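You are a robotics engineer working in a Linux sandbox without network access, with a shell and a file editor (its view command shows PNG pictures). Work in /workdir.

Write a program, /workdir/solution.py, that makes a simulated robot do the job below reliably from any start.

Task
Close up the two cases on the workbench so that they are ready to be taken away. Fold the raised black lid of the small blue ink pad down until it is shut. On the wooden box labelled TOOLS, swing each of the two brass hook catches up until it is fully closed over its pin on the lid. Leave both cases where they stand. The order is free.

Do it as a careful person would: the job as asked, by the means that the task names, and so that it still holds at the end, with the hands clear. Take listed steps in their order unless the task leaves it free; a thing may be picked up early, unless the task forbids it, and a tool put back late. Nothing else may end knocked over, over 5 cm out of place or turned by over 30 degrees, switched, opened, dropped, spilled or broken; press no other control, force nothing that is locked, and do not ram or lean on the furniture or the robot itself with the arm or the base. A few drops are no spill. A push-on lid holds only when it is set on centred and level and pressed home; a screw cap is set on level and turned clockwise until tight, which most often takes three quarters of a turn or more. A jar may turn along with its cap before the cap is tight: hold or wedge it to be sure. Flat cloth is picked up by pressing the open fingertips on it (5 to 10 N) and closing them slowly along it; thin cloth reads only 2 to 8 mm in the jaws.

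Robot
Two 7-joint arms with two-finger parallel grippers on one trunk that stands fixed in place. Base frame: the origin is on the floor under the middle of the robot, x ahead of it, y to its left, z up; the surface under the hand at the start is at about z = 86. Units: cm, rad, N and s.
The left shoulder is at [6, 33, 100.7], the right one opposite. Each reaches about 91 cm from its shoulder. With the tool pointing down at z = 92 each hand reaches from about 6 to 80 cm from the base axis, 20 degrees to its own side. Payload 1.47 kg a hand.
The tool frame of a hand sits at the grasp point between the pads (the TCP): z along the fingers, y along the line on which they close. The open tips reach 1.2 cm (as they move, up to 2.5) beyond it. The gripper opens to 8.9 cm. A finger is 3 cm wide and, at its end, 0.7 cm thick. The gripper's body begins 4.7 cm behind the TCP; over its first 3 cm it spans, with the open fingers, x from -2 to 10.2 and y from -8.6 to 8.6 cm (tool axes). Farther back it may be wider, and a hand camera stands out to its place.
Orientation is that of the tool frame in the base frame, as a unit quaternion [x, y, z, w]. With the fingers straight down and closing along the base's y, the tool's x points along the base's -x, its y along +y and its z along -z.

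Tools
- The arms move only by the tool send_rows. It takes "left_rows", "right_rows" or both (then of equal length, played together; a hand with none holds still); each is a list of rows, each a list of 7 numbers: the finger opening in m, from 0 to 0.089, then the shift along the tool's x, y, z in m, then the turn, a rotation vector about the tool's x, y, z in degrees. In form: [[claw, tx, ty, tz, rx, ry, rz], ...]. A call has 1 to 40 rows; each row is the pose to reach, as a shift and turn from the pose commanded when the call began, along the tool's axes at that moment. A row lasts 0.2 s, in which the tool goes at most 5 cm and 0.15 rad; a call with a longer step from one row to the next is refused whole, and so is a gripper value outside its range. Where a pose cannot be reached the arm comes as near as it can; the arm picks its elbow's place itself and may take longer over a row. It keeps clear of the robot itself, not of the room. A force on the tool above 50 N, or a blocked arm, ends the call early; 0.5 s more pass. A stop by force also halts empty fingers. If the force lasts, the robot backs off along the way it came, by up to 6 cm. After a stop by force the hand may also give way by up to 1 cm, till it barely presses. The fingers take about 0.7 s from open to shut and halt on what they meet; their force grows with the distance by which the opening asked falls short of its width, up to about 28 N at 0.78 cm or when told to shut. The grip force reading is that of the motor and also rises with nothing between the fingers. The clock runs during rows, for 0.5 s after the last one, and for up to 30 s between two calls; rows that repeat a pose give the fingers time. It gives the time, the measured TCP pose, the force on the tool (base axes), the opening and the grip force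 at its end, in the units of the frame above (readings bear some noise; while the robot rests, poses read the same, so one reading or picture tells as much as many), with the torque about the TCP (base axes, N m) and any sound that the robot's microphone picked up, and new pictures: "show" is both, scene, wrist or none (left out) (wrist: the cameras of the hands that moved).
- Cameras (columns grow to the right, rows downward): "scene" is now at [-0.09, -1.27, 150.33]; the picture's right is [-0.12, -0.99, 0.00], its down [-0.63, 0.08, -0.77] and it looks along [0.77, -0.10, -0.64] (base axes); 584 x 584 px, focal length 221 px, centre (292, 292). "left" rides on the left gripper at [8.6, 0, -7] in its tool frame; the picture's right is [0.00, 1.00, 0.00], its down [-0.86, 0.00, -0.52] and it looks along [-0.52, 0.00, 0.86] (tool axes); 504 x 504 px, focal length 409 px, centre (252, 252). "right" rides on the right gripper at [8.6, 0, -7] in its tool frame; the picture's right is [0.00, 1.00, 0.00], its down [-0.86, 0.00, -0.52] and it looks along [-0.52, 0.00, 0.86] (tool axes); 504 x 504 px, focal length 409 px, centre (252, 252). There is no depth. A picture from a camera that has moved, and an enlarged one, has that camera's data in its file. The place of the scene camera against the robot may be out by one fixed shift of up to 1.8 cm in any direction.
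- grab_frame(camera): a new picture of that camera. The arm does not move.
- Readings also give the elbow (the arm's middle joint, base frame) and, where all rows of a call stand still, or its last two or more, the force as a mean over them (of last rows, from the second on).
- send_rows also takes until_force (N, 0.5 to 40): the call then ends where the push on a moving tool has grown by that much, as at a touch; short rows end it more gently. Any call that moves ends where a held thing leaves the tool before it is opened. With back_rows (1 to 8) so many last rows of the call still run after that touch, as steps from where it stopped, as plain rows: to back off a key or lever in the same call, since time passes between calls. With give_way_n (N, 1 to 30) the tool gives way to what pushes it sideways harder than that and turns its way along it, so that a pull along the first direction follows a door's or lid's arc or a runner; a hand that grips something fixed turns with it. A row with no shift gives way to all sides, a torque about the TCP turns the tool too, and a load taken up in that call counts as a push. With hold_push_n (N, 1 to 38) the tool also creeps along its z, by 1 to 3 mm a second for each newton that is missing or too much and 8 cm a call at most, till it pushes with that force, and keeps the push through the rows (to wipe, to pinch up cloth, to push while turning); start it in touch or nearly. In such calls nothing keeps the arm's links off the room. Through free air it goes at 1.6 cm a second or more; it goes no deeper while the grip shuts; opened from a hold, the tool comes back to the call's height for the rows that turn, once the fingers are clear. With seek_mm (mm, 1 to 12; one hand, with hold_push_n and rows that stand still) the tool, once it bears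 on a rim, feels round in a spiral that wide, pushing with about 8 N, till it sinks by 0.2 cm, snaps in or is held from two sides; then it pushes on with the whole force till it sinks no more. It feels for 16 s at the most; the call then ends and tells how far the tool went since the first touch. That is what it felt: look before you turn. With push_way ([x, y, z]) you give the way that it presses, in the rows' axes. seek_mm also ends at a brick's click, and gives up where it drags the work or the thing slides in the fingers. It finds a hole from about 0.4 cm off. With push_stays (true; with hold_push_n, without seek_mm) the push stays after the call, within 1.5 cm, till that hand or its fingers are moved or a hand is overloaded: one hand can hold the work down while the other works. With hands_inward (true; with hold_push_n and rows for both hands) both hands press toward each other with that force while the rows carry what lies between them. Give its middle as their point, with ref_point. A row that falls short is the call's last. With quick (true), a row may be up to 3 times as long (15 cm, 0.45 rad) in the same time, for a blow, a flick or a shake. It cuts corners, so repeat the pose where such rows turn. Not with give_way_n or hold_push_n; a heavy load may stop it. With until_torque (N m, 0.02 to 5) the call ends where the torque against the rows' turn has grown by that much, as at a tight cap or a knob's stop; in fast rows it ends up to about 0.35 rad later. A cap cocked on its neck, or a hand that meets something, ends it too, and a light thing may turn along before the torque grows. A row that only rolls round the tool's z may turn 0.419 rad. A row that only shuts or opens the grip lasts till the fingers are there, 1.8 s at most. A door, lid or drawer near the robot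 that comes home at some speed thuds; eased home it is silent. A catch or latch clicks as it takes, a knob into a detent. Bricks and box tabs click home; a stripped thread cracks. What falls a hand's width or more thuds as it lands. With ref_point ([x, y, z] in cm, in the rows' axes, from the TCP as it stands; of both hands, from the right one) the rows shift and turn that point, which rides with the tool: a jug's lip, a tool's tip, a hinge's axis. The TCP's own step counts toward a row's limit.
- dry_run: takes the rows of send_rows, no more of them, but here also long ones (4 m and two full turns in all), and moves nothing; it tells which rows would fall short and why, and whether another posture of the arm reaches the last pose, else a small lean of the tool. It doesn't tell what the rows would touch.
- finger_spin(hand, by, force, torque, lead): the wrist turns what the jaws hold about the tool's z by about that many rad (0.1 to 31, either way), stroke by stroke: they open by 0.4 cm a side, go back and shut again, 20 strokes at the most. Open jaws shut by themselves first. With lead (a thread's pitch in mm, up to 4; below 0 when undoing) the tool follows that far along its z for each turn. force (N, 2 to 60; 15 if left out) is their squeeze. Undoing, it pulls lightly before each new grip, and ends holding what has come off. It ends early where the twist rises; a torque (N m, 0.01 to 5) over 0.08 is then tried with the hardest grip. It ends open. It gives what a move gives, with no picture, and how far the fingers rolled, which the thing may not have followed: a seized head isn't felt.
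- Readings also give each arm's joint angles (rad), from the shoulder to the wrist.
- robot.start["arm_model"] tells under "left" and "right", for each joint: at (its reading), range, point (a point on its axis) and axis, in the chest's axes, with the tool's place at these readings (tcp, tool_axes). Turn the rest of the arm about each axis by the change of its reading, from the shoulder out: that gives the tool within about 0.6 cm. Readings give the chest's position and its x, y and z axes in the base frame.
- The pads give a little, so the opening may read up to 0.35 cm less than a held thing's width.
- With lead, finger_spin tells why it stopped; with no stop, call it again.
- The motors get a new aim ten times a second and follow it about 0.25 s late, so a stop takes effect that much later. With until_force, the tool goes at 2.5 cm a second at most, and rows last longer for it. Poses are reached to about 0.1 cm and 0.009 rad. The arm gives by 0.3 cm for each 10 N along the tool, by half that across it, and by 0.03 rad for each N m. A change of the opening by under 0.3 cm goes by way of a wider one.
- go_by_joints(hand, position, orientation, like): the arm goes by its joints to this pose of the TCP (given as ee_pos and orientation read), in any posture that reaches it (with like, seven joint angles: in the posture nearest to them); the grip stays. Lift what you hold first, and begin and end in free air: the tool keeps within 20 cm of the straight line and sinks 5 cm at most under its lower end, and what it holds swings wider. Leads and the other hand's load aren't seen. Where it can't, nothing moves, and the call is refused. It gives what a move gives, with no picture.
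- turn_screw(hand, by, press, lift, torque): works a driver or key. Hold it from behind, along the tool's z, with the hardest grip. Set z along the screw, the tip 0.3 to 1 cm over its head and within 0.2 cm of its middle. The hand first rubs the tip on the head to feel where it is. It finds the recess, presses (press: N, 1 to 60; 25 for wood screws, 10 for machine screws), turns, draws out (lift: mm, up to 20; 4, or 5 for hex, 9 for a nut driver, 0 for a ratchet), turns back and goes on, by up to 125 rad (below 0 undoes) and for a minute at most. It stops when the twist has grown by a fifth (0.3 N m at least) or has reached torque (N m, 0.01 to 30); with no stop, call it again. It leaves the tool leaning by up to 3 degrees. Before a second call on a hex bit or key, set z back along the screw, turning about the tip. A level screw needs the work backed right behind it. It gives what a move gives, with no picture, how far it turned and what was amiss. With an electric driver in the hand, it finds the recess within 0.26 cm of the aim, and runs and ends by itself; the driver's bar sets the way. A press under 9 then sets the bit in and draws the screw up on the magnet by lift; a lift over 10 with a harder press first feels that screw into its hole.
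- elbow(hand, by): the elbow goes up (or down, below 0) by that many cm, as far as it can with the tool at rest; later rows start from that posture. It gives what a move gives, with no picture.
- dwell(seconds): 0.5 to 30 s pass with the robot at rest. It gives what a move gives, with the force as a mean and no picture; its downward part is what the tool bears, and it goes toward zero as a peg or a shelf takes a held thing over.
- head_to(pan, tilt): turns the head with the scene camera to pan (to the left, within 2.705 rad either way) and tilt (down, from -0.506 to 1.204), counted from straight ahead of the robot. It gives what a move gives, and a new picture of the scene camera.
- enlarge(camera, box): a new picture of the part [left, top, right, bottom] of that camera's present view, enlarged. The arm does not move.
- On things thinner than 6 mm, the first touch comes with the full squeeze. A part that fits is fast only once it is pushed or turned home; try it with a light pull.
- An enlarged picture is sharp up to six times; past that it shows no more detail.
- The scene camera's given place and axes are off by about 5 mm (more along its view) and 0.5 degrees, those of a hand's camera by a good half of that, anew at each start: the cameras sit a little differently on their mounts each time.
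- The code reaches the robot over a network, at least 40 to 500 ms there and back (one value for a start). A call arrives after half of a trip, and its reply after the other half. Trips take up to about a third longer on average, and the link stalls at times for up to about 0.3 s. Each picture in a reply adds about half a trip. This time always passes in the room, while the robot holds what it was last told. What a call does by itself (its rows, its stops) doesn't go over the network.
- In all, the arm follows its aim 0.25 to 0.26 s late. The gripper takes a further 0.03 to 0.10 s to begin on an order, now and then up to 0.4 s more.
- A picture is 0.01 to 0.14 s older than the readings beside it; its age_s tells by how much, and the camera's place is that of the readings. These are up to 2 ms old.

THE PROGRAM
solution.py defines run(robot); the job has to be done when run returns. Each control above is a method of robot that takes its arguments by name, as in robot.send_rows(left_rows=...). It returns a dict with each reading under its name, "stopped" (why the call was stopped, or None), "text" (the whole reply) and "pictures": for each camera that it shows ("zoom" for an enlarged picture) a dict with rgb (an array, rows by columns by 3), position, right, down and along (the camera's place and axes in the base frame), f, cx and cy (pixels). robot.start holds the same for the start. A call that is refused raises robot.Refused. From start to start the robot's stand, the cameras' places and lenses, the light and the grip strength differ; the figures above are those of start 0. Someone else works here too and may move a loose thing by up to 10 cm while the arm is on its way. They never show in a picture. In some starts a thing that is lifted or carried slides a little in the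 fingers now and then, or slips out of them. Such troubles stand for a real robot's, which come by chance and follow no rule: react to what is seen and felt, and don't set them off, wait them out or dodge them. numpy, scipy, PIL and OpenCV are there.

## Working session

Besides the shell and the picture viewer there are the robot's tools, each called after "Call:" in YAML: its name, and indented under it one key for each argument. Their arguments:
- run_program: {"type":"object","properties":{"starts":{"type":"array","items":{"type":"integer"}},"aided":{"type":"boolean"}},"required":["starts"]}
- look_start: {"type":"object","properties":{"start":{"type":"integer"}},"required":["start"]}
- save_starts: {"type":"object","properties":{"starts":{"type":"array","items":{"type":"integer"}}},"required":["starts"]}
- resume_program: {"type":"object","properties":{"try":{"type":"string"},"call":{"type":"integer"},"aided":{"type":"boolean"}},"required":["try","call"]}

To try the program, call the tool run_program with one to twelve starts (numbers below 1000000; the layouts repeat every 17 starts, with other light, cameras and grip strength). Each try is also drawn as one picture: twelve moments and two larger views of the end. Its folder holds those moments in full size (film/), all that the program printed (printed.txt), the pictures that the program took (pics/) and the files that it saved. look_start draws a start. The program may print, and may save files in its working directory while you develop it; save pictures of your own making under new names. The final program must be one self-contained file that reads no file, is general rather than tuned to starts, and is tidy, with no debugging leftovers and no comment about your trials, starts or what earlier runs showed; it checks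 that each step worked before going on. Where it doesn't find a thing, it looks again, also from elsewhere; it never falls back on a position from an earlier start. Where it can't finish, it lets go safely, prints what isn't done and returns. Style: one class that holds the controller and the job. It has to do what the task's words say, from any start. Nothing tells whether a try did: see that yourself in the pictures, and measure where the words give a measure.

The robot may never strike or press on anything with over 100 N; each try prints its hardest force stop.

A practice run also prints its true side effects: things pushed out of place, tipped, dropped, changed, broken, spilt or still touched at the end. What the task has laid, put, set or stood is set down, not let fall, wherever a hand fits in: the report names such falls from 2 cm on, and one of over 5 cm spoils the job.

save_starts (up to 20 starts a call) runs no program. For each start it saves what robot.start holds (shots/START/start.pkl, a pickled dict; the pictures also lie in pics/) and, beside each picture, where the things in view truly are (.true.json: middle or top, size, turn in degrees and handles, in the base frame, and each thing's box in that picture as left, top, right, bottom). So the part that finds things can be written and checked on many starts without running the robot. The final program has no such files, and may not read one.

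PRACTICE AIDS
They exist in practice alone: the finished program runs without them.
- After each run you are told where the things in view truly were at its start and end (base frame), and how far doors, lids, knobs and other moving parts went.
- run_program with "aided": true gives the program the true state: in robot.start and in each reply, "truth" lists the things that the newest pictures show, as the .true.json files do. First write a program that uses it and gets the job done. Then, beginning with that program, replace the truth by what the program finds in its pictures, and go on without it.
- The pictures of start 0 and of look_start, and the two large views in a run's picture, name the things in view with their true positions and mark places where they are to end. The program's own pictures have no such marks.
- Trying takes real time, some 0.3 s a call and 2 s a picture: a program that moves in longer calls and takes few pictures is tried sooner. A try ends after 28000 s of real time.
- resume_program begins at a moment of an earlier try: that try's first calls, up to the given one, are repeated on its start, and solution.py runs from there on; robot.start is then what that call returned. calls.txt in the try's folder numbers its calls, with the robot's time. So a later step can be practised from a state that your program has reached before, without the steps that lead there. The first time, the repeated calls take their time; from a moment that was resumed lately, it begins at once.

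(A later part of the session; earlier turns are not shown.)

View /workdir/pics/sheet0.png

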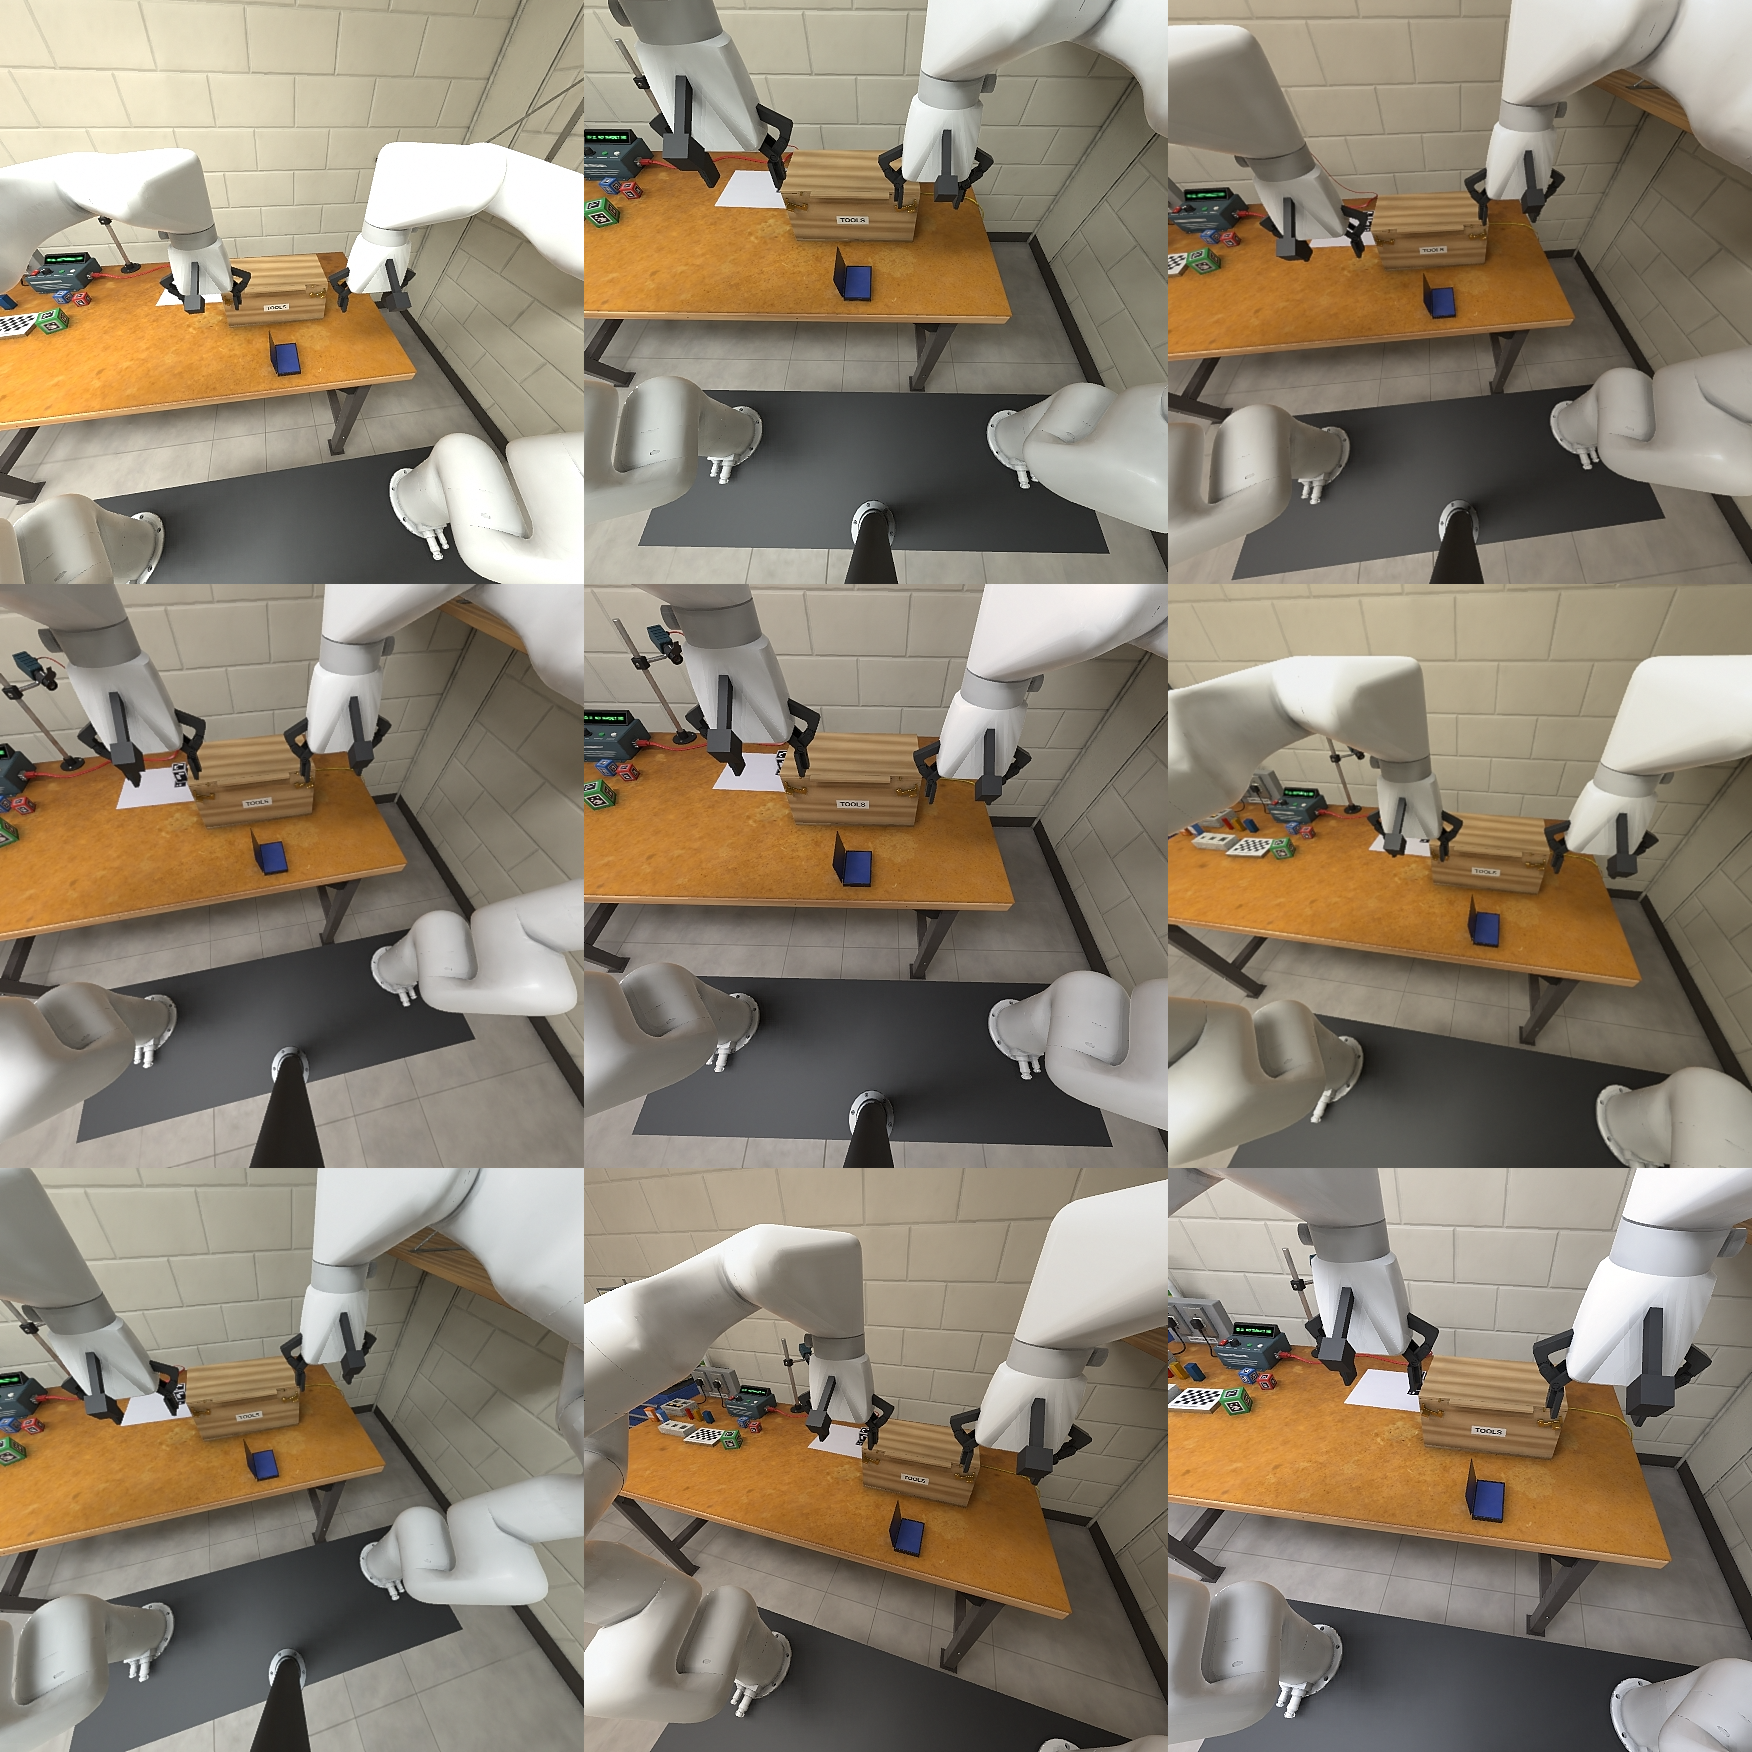

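View /workdir/pics/sheet1.png

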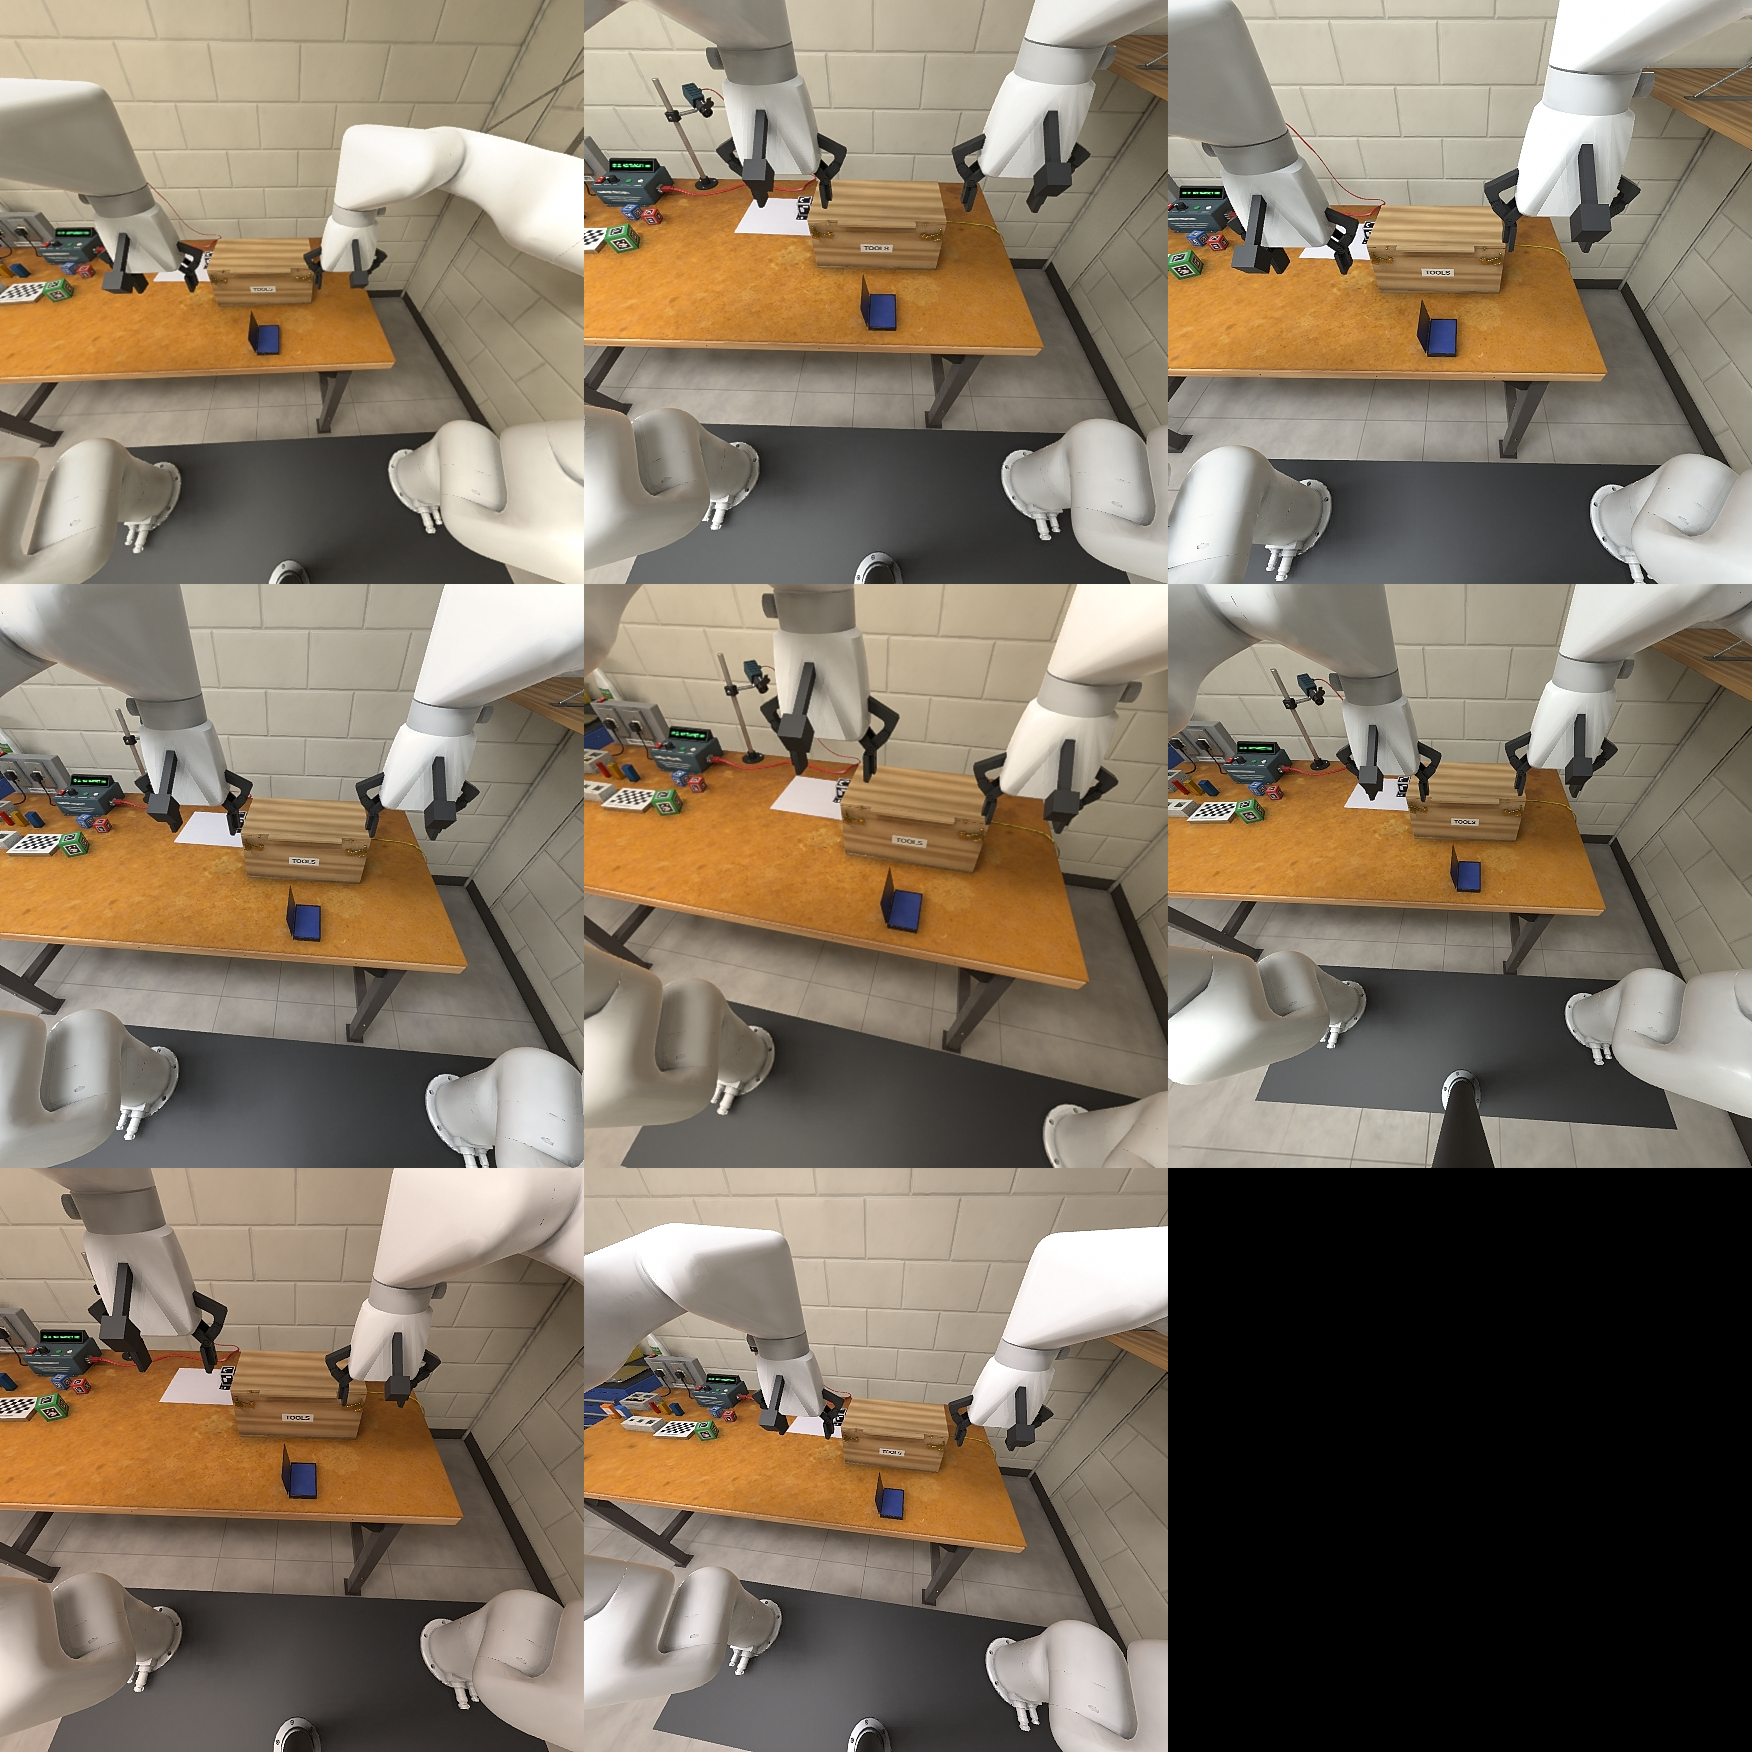

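```bash
mkdir -p /workdir/dev; cd /workdir; cat > dev/base.py <<'EOF'
import numpy as np, pickle
from scipy.spatial.transform import Rotation as Rot, Slerp

def tool(pitch=0., yaw=0., roll=0.):
    down = Rot.from_quat([0,1,0,0])
    return Rot.from_euler('z',yaw,degrees=True)*Rot.from_euler('y',-pitch,degrees=True)*down*Rot.from_euler('z',roll,degrees=True)

class B:
    def __init__(s, robot):
        s.r=robot; s.last=robot.start; s.claw={'left':.089,'right':.089}; s.n=0
    def pose(s,h):
        return np.array(s.last[h+'_ee_pos'],float), Rot.from_quat(s.last[h+'_orientation'])
    def path(s,h,ways,claw=None,step=4.0,turn=.13,**kw):
        p0,R0=s.pose(h)
        if claw is not None: s.claw[h]=claw
        rows=[]; p,R=p0,R0
        for q,Q in ways:
            q=np.array(q,float)
            n=int(max(1,np.ceil(np.linalg.norm(q-p)/step),np.ceil((R.inv()*Q).magnitude()/turn)))
            rv=(R.inv()*Q).as_rotvec()
            for i in range(1,n+1):
                pi=p+(q-p)*i/n; Ri=R*Rot.from_rotvec(rv*i/n)
                rows.append([s.claw[h],*(R0.inv().apply(pi-p0)/100),*np.degrees((R0.inv()*Ri).as_rotvec())])
            p,R=q,Q
        rows=[[float(v) for v in r] for r in rows]
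        s.last=s.r.send_rows(**{h+'_rows':rows},**kw)
        L=s.last
        print(h,'goal',np.round(p,2),'at',L[h+'_ee_pos'],'rot err',round(float((s.pose(h)[1].inv()*R).magnitude()),3),'F',L[h+'_ft_force'],'gap',L[h+'_finger_gap'],'stop',L['stopped'],'t',L['time_s'],'q',L[h+'_joint angles'])
        return L
    def save(s,name,rep):
        pickle.dump({k:v for k,v in rep.items()},open(name+'.pkl','wb'))
EOF
cat dev/base.py > solution.py; cat >> solution.py <<'EOF'
def run(robot):
    b=B(robot)
    T={t['name']:t for t in robot.start['truth']} if isinstance(robot.start['truth'],list) else robot.start['truth']
    print(T)
    pl=np.array(T['left tool box catch']['pivot']); pr=np.array(T['right tool box catch']['pivot'])
    r=b.path('left',[(pl+[-7,2,4],tool(45))],show='both'); print(r['text']); print(r.keys()); b.save('l1',r)
    r=robot.enlarge(camera='left',box=[150,150,400,400]); print(r['text']); print(r.keys()); b.save('l1z',r)
    r=b.path('left',[(pl+[-6,2,4],tool(59))],show='both'); b.save('l2',r)
    r=b.path('left',[(pl+[-5,2,7],tool(0))],show='both'); b.save('l3',r)
    r=b.path('left',[(pl+[-5,5,4],tool(45,-45))],show='both'); b.save('l4',r)
    r=b.path('left',[(pl+[-6,2,4],tool(45))],claw=0,show='both'); b.save('l5',r)
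    r=b.path('right',[(pr+[-7,-2,4],tool(45))],show='both'); b.save('r1',r)
    r=robot.enlarge(camera='scene',box=[180,220,380,420]); b.save('s1z',r)
EOF
```

```text
(no output)
```

Call:
run_program:
  starts: [0]
  aided: true

```text
start 0: the program ran to its end; ended at 13 s after 8 calls; force stops 0; side effects: none; picture: runs/002_start0/film.png
truly, at the start (base frame, cm): ink pad lid middle [42.0, -0.5, 91.5], turned to 100.2 degrees (shut 0.0, open 150.0); left tool box catch middle [57.7, 12.0, 99.6], turned to 70.0 degrees (shut 0.0, open 70.0); right tool box catch middle [57.7, -18.1, 99.6], turned to 70.0 degrees (shut 0.0, open 70.0); ink pad middle [42.0, -5.0, 86.8], turned 0.0 degrees; tool box lid middle [67.9, -3.0, 103.5], turned to -0.0 degrees (shut 0.0, open 105.0); tool box middle [68.4, -3.0, 94.5], turned -90.0 degrees
truly, at the end (base frame, cm): ink pad lid middle [42.0, -0.5, 91.5], turned to 100.2 degrees (shut 0.0, open 150.0); left tool box catch middle [57.7, 12.0, 99.6], turned to 70.0 degrees (shut 0.0, open 70.0); right tool box catch middle [57.7, -18.1, 99.6], turned to 70.0 degrees (shut 0.0, open 70.0); tool box lid middle [67.9, -3.0, 103.5], turned to -0.0 degrees (shut 0.0, open 105.0); ink pad middle [42.0, -5.0, 86.8], turned 0.0 degrees; tool box middle [68.4, -3.0, 94.5], turned -90.0 degrees; marker cube middle [87.6, 23.5, 88.5], turned -90.0 degrees; sensor cable middle [78.8, -32.5, 76.7]; paper sheet middle [85.0, 32.1, 86.0]
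truly, parts that move: ink pad lid turns from 0 (shut) to 150 (open) degrees: 100.2 at the start, 100.2 to 100.2 on the way, 100.2 at the end; left tool box catch turns from 0 (shut) to 70 (open) degrees: 70 at the start, 70 to 70 on the way, 70 at the end; right tool box catch turns from 0 (shut) to 70 (open) degrees: 70 at the start, 70 to 70 on the way, 70 at the end; tool box lid turns from 0 (shut) to 105 (open) degrees: -0 at the start, -0 to -0 on the way, -0 at the end
 20.0, 17.0], 'yaw': -90.0, 'tilt': 0, 'foot_top_z': [86.0, 103.0]}}
left goal [ 51.4  11.5 103.4] at [51.53, 11.45, 103.58] rot err 0.004 F [0.0, 0.1, 0.2] gap 8.87 stop None t 2.0 q [0.548, -0.291, -0.04, 2.407, -0.892, 0.468, -1.937]
time_s: 2.0
left_ee_pos: [51.53, 11.45, 103.58]
left_orientation: [0.001, 0.924, 0.0, 0.381]
left_ft_force: [0.0, 0.1, 0.2]
left_ft_torque: [0.05, 0.0, 0.01]
left_finger_gap: 8.87
left_grip_force: 0.0
left_joint angles: [0.548, -0.291, -0.04, 2.407, -0.892, 0.468, -1.937]
left_elbow: [3.09, 34.99, 130.28]
right_ee_pos: [33.1, -20.88, 117.58]
right_orientation: [0.0, 1.0, 0.0, 0.0]
right_ft_force: [0.2, -0.4, -0.4]
right_ft_torque: [0.03, -0.04, 0.03]
right_finger_gap: 8.89
right_grip_force: 0.1
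right_joint angles: [1.203, -0.632, -0.457, 1.911, -0.271, 1.803, -2.379]
right_elbow: [3.49, -46.27, 126.99]
left joints allow a turn about the tool's z of: [1.222, -6.283]
chest position: [-0.01, -0.01, 100.71]
chest axes: [[1.0, 0.0, 0.0], [0.0, 1.0, 0.0001], [0.0, -0.0001, 1.0]]
head pan, tilt: [-0.124, 0.689]
dict_keys(['stopped', 'text', 'time_s', 'left_ee_pos', 'left_orientation', 'left_ft_force', 'left_ft_torque', 'left_finger_gap', 'left_grip_force', 'left_joint angles', 'left_elbow', 'right_ee_pos', 'right_orientation', 'right_ft_force', 'right_ft_torque', 'right_finger_gap', 'right_grip_force', 'right_joint angles', 'right_elbow', "left joints allow a turn about the tool's z of", 'chest position', 'chest axes', 'head pan, tilt', 'truth', 'pictures'])
2.02 times; it has an f, cx and cy of its own
dict_keys(['stopped', 'text', '2.02 times; it has an f, cx and cy of its own', 'truth', 'pictures'])
left goal [ 52.4  11.5 103.4] at [52.34, 11.52, 103.26] rot err 0.002 F [-0.5, 0.0, -0.2] gap 8.87 stop None t 3.3 q [0.38, -0.281, 0.101, 2.442, -1.545, 0.387, -1.314]
left goal [ 53.4  11.5 106.4] at [53.29, 11.56, 106.4] rot err 0.007 F [1.0, 0.1, 0.0] gap 8.87 stop None t 5.7 q [0.607, 0.138, -0.199, 1.6, 0.026, 1.401, -2.737]
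left goal [ 53.4  14.5 103.4] at [53.46, 14.46, 103.41] rot err 0.007 F [0.0, 0.2, 0.1] gap 8.87 stop None t 8.3 q [1.555, -0.759, -1.206, 2.409, -0.82, 0.408, -3.067]
left goal [ 52.4  11.5 103.4] at [52.38, 11.51, 103.44] rot err 0.006 F [0.1, 0.2, -0.7] gap 0.01 stop None t 10.6 q [1.136, -0.318, -0.585, 2.365, -1.122, 0.59, -1.794]
right goal [ 51.4 -17.5 103.4] at [51.18, -17.49, 103.44] rot err 0.002 F [0.1, -0.5, 0.8] gap 8.89 stop None t 12.6 q [0.974, -0.466, -0.546, 2.487, -1.129, 0.562, -1.908]
```

```bash
cd /workdir; ls -R runs/002_start0; cat runs/002_start0/calls.txt; head -c 3000 runs/002_start0/printed.txt
```

```text
runs/002_start0:
calls.txt
film
film.png
l1.pkl
l1z.pkl
l2.pkl
l3.pkl
l4.pkl
l5.pkl
pics
printed.txt
r1.pkl
s1z.pkl
solution.py

runs/002_start0/film:
00_0s.png
01_2s.png
02_2s.png
03_3s.png
04_6s.png
05_6s.png
06_8s.png
07_8s.png
08_11s.png
09_13s.png
10_13s.png
11_13s.png

runs/002_start0/pics:
000_left.json
000_left.png
000_right.json
000_right.png
000_scene.json
000_scene.png
001_left.json
001_left.png
001_scene.json
001_scene.png
002_zoom.json
002_zoom.png
003_left.json
003_left.png
003_scene.json
003_scene.png
004_left.json
004_left.png
004_scene.json
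004_scene.png
005_left.json
005_left.png
005_scene.json
005_scene.png
006_left.json
006_left.png
006_scene.json
006_scene.png
007_right.json
007_right.png
007_scene.json
007_scene.png
008_zoom.json
008_zoom.png
1 2.0 s send_rows
2 2.2 s enlarge
3 3.3 s send_rows
4 5.7 s send_rows
5 8.3 s send_rows
6 10.6 s send_rows
7 12.6 s send_rows
8 12.8 s enlarge
{'ink pad lid': {'name': 'ink pad lid', 'centre': [42.0, -0.5, 91.5], 'handles': [[42.0, 0.1, 94.9]], 'moves': 'turns', 'axis': [-1.0, 0.0, 0.0], 'pivot': [42.0, -1.3, 87.6], 'now': 100.2, 'shut_open': [0.0, 150.0]}, 'left tool box catch': {'name': 'left tool box catch', 'centre': [57.7, 12.0, 99.6], 'handles': [[56.8, 13.1, 99.7]], 'moves': 'turns', 'axis': [-1.0, 0.0, 0.0], 'pivot': [58.4, 9.5, 99.4], 'now': 70.0, 'shut_open': [0.0, 70.0]}, 'right tool box catch': {'name': 'right tool box catch', 'centre': [57.7, -18.1, 99.6], 'handles': [[56.8, -19.1, 99.7]], 'moves': 'turns', 'axis': [1.0, 0.0, 0.0], 'pivot': [58.4, -15.5, 99.4], 'now': 70.0, 'shut_open': [0.0, 70.0]}, 'ink pad': {'name': 'ink pad', 'centre': [42.0, -5.0, 86.8], 'size': [11.0, 7.2, 1.6], 'yaw': 0.0, 'tilt': 0, 'foot_top_z': [86.0, 87.6]}, 'tool box lid': {'name': 'tool box lid', 'centre': [67.9, -3.0, 103.5], 'handles': [[57.4, -3.0, 103.5]], 'moves': 'turns', 'axis': [0.0, 1.0, 0.0], 'pivot': [78.6, -3.0, 103.0], 'now': -0.0, 'shut_open': [0.0, 105.0]}, 'tool box': {'name': 'tool box', 'centre': [68.4, -3.0, 94.5], 'size': [36.0, 20.0, 17.0], 'yaw': -90.0, 'tilt': 0, 'foot_top_z': [86.0, 103.0]}}
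left goal [ 51.4  11.5 103.4] at [51.53, 11.45, 103.58] rot err 0.004 F [0.0, 0.1, 0.2] gap 8.87 stop None t 2.0 q [0.548, -0.291, -0.04, 2.407, -0.892, 0.468, -1.937]
time_s: 2.0
left_ee_pos: [51.53, 11.45, 103.58]
left_orientation: [0.001, 0.924, 0.0, 0.381]
left_ft_force: [0.0, 0.1, 0.2]
left_ft_torque: [0.05, 0.0, 0.01]
left_finger_gap: 8.87
left_grip_force: 0.0
left_joint angles: [0.548, -0.291, -0.04, 2.407, -0.892, 0.468, -1.937]
left_elbow: [3.09, 34.99, 130.28]
right_ee_pos: [33.1, -20.88, 117.58]
right_orientation: [0.0, 1.0, 0.0, 0.0]
right_ft_force: [0.2, -0.4, -0.4]
right_ft_torque: [0.03, -0.04, 0.03]
right_finger_gap: 8.89
right_grip_force: 0.1
right_joint angles: [1.203, -0.632, -0.457, 1.911, -0.271, 1.803, -2.379]
right_elbow: [3.49, -46.27, 126.99]
left joints allow a turn about the tool's z of: [1.222, -6.283]
chest position: [-0.01, -0.01, 100.71]
chest axes: [[1.0, 0.0, 0.0], [0.0, 1.0, 0.0001], [0.0, -0.0001, 1.0]]
head pan, tilt: [-0.124, 0.689]
dict_keys(['stopped', 'text', 'time_s', 'left_ee_pos', 'left_orientation', 'left_ft_force', 'left_ft_torque', 'left_finger_gap', 'left_grip_force', 'left_joint angles', 'left_elbow', 'right_ee_pos', 'right_orientation', 'right_ft_force', 'right_ft_torque', 'right_finger_gap', 'right_grip_force', 'right_joint angles', 'right_elbow', "left joints allow a turn about the tool's z of", 'chest position', 'chest axes', 'head pan, tilt', 'truth', 'pictures'])
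2.02 times; it has an f, cx and cy of its own
dict_keys(['stopped', 'text', '2.02 times; it has an f, cx and cy of its own', 'truth', 'pictures'])
left goal [ 52.4  11.5 103.4] at [52.34, 11.52, 103.26] rot err 0.002 F [-0.5, 0.0, -0.2] gap 8.87 stop None t 3.3 q [0.38, -0.281, 0.101, 2.442, -1.545, 0.387, -1.314]
left goal [ 53.4  11.5 106.4] at [53.29, 11.56, 106.4] ro
```

View /workdir/runs/002_start0/film.png

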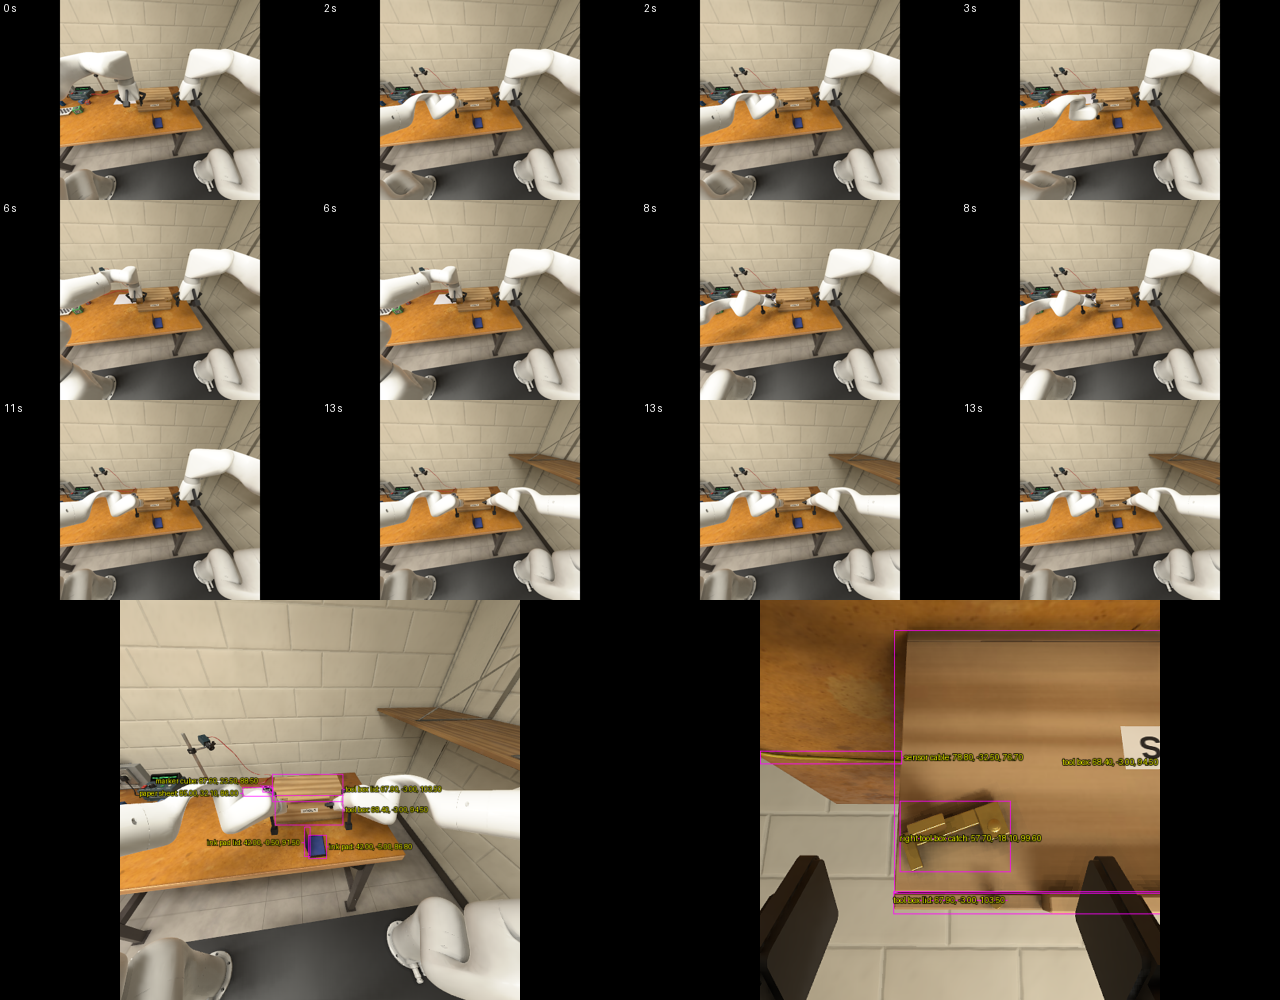

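```bash
cd /workdir; python3 -c "
from PIL import Image
d='runs/002_start0/pics/'
n=['001_left','002_zoom','003_left','004_left','005_left','006_left','007_right','008_zoom']
im=Image.new('RGB',(504*3,504*3))
for i,s in enumerate(n):
    a=Image.open(d+s+'.png'); print(a.size)
    a=a.resize((504,504))
    if 'left' in s or 'right' in s or s=='002_zoom': a=a.rotate(180)
    im.paste(a,((i%3)*504,(i//3)*504))
im.save('pics/c1.png')
"; cat runs/002_start0/pics/002_zoom.json runs/002_start0/pics/001_left.json
```

```text
(504, 504)
(504, 504)
(504, 504)
(504, 504)
(504, 504)
(504, 504)
(504, 504)
(584, 584)
{"position": [40.35, 11.52, 102.36], "right": [0.0026, 1.0, 0.001], "down": [0.2437, -0.0017, 0.9698], "along": [0.9698, -0.0023, -0.2437], "f": 825.1, "cx": 205.6, "cy": 205.6, "age_s": 0.043}{"position": [40.35, 11.48, 102.4], "right": [0.0025, 1.0, 0.0007], "down": [0.2438, -0.0013, 0.9698], "along": [0.9698, -0.0022, -0.2438], "f": 409.3, "cx": 252.0, "cy": 252.0, "age_s": 0.036}
```

View /workdir/pics/c1.png

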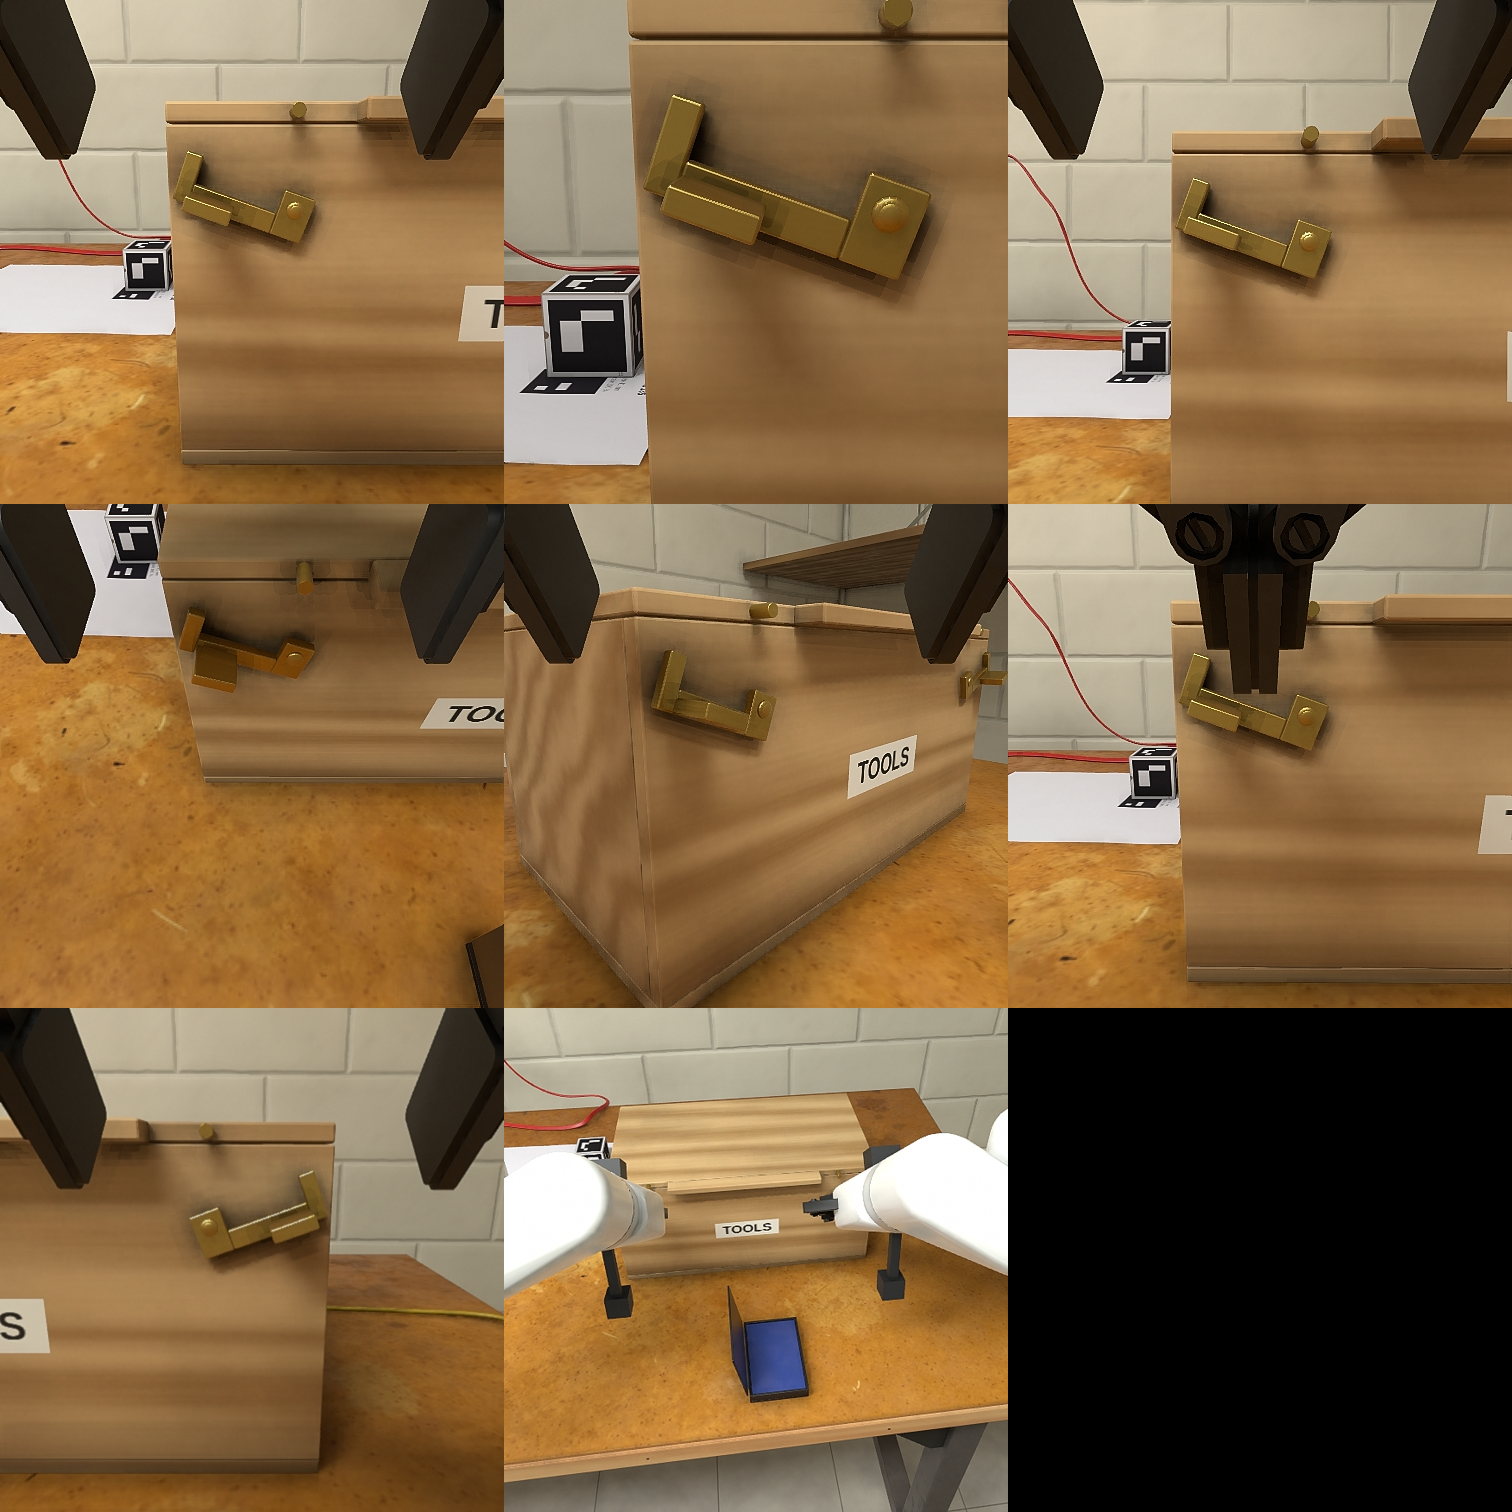

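```bash
cd /workdir; cat dev/base.py > solution.py; cat >> solution.py <<'EOF'
def proj(p,P):
    d=np.array(P)-p['position']; z=d@p['along']
    return np.array([p['cx']+p['f']*(d@p['right'])/z, p['cy']+p['f']*(d@p['down'])/z]),z
def run(robot):
    b=B(robot)
    T={t['name']:t for t in robot.start['truth']}
    pl=np.array(T['left tool box catch']['pivot']); pr=np.array(T['right tool box catch']['pivot'])
    pad=np.array(T['ink pad']['centre'])
    def zoom(r,cam,P,half,name):
        p=r['pictures'][cam]; c,z=proj(p,P); h=half*p['f']/z
        box=[int(max(0,c[0]-h)),int(max(0,c[1]-h)),int(min(504,c[0]+h)),int(min(504,c[1]+h))]
        b.save(name,r); b.save(name+'z',robot.enlarge(camera=cam,box=box))
    c=pl+[-1,2,1.5]
    r=b.path('left',[(pl+[-6,2,6],tool(59))],show='wrist'); zoom(r,'left',c,4.5,'h1')
    r=b.path('left',[(pl+[-3,2,8],tool(5))],show='wrist'); zoom(r,'left',c,4.5,'h2')
    r=b.path('left',[(pl+[-5,7,7],tool(40,-45))],show='wrist'); zoom(r,'left',c,4.5,'h3')
    r=b.path('left',[(pl+[-5,-2,8],tool(30,30))],show='wrist'); zoom(r,'left',c,4.5,'h4')
    r=b.path('left',[(pad+[2,0,20],tool(-10))],show='wrist'); zoom(r,'left',pad+[0,1,2],8,'p1')
    r=b.path('left',[(pad+[2,12,16],tool(-10,-20))],show='wrist'); zoom(r,'left',pad+[0,1,2],8,'p2')
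    r=b.path('left',[([45,15,100],tool(0))],claw=0,show='wrist'); b.save('f1',r)
    r=b.path('right',[([45,-12,100],tool(0,90))],show='wrist'); b.save('f2',r)
    r=b.path('left',[([45,15,91],tool(0))])
    r=b.path('left',[([45,15,86],tool(0))],step=.3,until_force=3); print(r['text'])
    r=robot.dwell(seconds=.6); print(r['text']); b.last=r
    r=b.path('left',[([45,15,93],tool(45))])
    r=b.path('left',[([45,15,100],tool(45))])
    robot.enlarge(camera='scene',box=[180,280,300,400])
EOF
sed -i 's/r=b.path(.left.,\[(\[45,15,93\],tool(45))\])/r=b.path("left",[([45,15,100],tool(0))])/' solution.py
```

```text
(no output)
```

Call:
run_program:
  starts: [0]
  aided: true

```text
start 0: the program ran to its end; ended at 28 s after 20 calls; force stops 0; side effects: none; picture: runs/003_start0/film.png
truly, at the start (base frame, cm): ink pad lid middle [42.0, -0.5, 91.5], turned to 100.2 degrees (shut 0.0, open 150.0); left tool box catch middle [57.7, 12.0, 99.6], turned to 70.0 degrees (shut 0.0, open 70.0); right tool box catch middle [57.7, -18.1, 99.6], turned to 70.0 degrees (shut 0.0, open 70.0); ink pad middle [42.0, -5.0, 86.8], turned 0.0 degrees; tool box lid middle [67.9, -3.0, 103.5], turned to -0.0 degrees (shut 0.0, open 105.0); tool box middle [68.4, -3.0, 94.5], turned -90.0 degrees
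truly, at the end (base frame, cm): ink pad lid middle [42.0, -0.5, 91.5], turned to 100.2 degrees (shut 0.0, open 150.0); left tool box catch middle [57.7, 12.0, 99.6], turned to 70.0 degrees (shut 0.0, open 70.0); ink pad middle [42.0, -5.0, 86.8], turned 0.0 degrees; tool box lid middle [67.9, -3.0, 103.5], turned to -0.0 degrees (shut 0.0, open 105.0); tool box middle [68.4, -3.0, 94.5], turned -90.0 degrees; marker cube middle [87.6, 23.5, 88.5], turned -90.0 degrees
truly, parts that move: ink pad lid turns from 0 (shut) to 150 (open) degrees: 100.2 at the start, 100.2 to 100.2 on the way, 100.2 at the end; left tool box catch turns from 0 (shut) to 70 (open) degrees: 70 at the start, 70 to 70 on the way, 70 at the end; right tool box catch turns from 0 (shut) to 70 (open) degrees: 70 at the start, 70 to 70 on the way, 70 at the end; tool box lid turns from 0 (shut) to 105 (open) degrees: -0 at the start, -0 to -0 on the way, -0 at the end
33, 2.283, -0.066, 0.918, -2.663]
left goal [45. 15. 86.] at [45.03, 14.96, 88.44] rot err 0.007 F [-0.5, 0.7, 0.7] gap 0.0 stop stopped in row 10 (left hand): the force on the tool changed by as much as was asked; the commanded pose now lies on the row's line, as far along as the tool got t 23.4 q [1.164, -0.03, -0.731, 2.321, -0.023, 0.838, -2.695]
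time_s: 23.4
left_ee_pos: [45.03, 14.96, 88.44]
left_orientation: [0.001, 1.0, -0.003, 0.001]
left_ft_force: [-0.5, 0.7, 0.7]
left_ft_torque: [0.03, 0.01, -0.03]
left_finger_gap: 0.0
left_grip_force: 22.9
left_joint angles: [1.164, -0.03, -0.731, 2.321, -0.023, 0.838, -2.695]
left_elbow: [10.49, 31.52, 130.25]
right_ee_pos: [43.99, -12.76, 101.35]
right_orientation: [-0.662, 0.749, 0.002, -0.003]
right_ft_force: [0.0, -0.1, 0.1]
right_ft_torque: [0.02, -0.03, 0.02]
right_finger_gap: 8.89
right_grip_force: 0.0
right_joint angles: [2.887, -1.855, -0.574, 1.915, -1.541, 2.594, -3.061]
right_elbow: [35.01, -37.35, 96.85]
left joints allow a turn about the tool's z of: [0.349, -5.76]
chest position: [-0.01, 0.0, 100.71]
chest axes: [[1.0, 0.0, 0.0], [0.0, 1.0, 0.0], [0.0, 0.0, 1.0]]
head pan, tilt: [-0.124, 0.689]
stopped in row 10 (left hand): the force on the tool changed by as much as was asked; the commanded pose now lies on the row's line, as far along as the tool got
time_s: 24.6
left_ee_pos: [45.04, 14.94, 88.44]
left_orientation: [0.001, 1.0, -0.003, 0.002]
left_ft_force: [0.4, -0.4, 0.1]
left_mean force: [0.3, 0.24, 0.14]
left_ft_torque: [-0.02, 0.02, 0.03]
left_finger_gap: 0.0
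left_grip_force: 23.2
left_joint angles: [1.164, -0.03, -0.731, 2.321, -0.023, 0.838, -2.695]
left_elbow: [10.49, 31.52, 130.25]
right_ee_pos: [43.99, -12.76, 101.35]
right_orientation: [-0.662, 0.749, 0.002, -0.003]
right_ft_force: [-0.2, -0.4, 0.8]
right_mean force: [0.2, -0.13, -0.03]
right_ft_torque: [-0.01, -0.01, 0.02]
right_finger_gap: 8.89
right_grip_force: 0.1
right_joint angles: [2.887, -1.855, -0.574, 1.915, -1.541, 2.594, -3.061]
right_elbow: [35.01, -37.35, 96.85]
chest position: [-0.01, 0.0, 100.71]
chest axes: [[1.0, 0.0, 0.0], [0.0, 1.0, 0.0], [0.0, 0.0, 1.0]]
head pan, tilt: [-0.124, 0.689]
left goal [ 45.  15. 100.] at [45.05, 14.92, 100.04] rot err 0.007 F [0.3, 0.4, -0.9] gap 0.0 stop None t 25.8 q [1.141, -0.197, -0.654, 2.11, -0.134, 1.189, -2.599]
left goal [ 45.  15. 100.] at [44.97, 15.06, 99.96] rot err 0.008 F [1.1, 0.5, -0.2] gap 0.0 stop None t 27.6 q [0.81, -0.534, -0.278, 2.662, -1.126, 0.553, -1.758]
```

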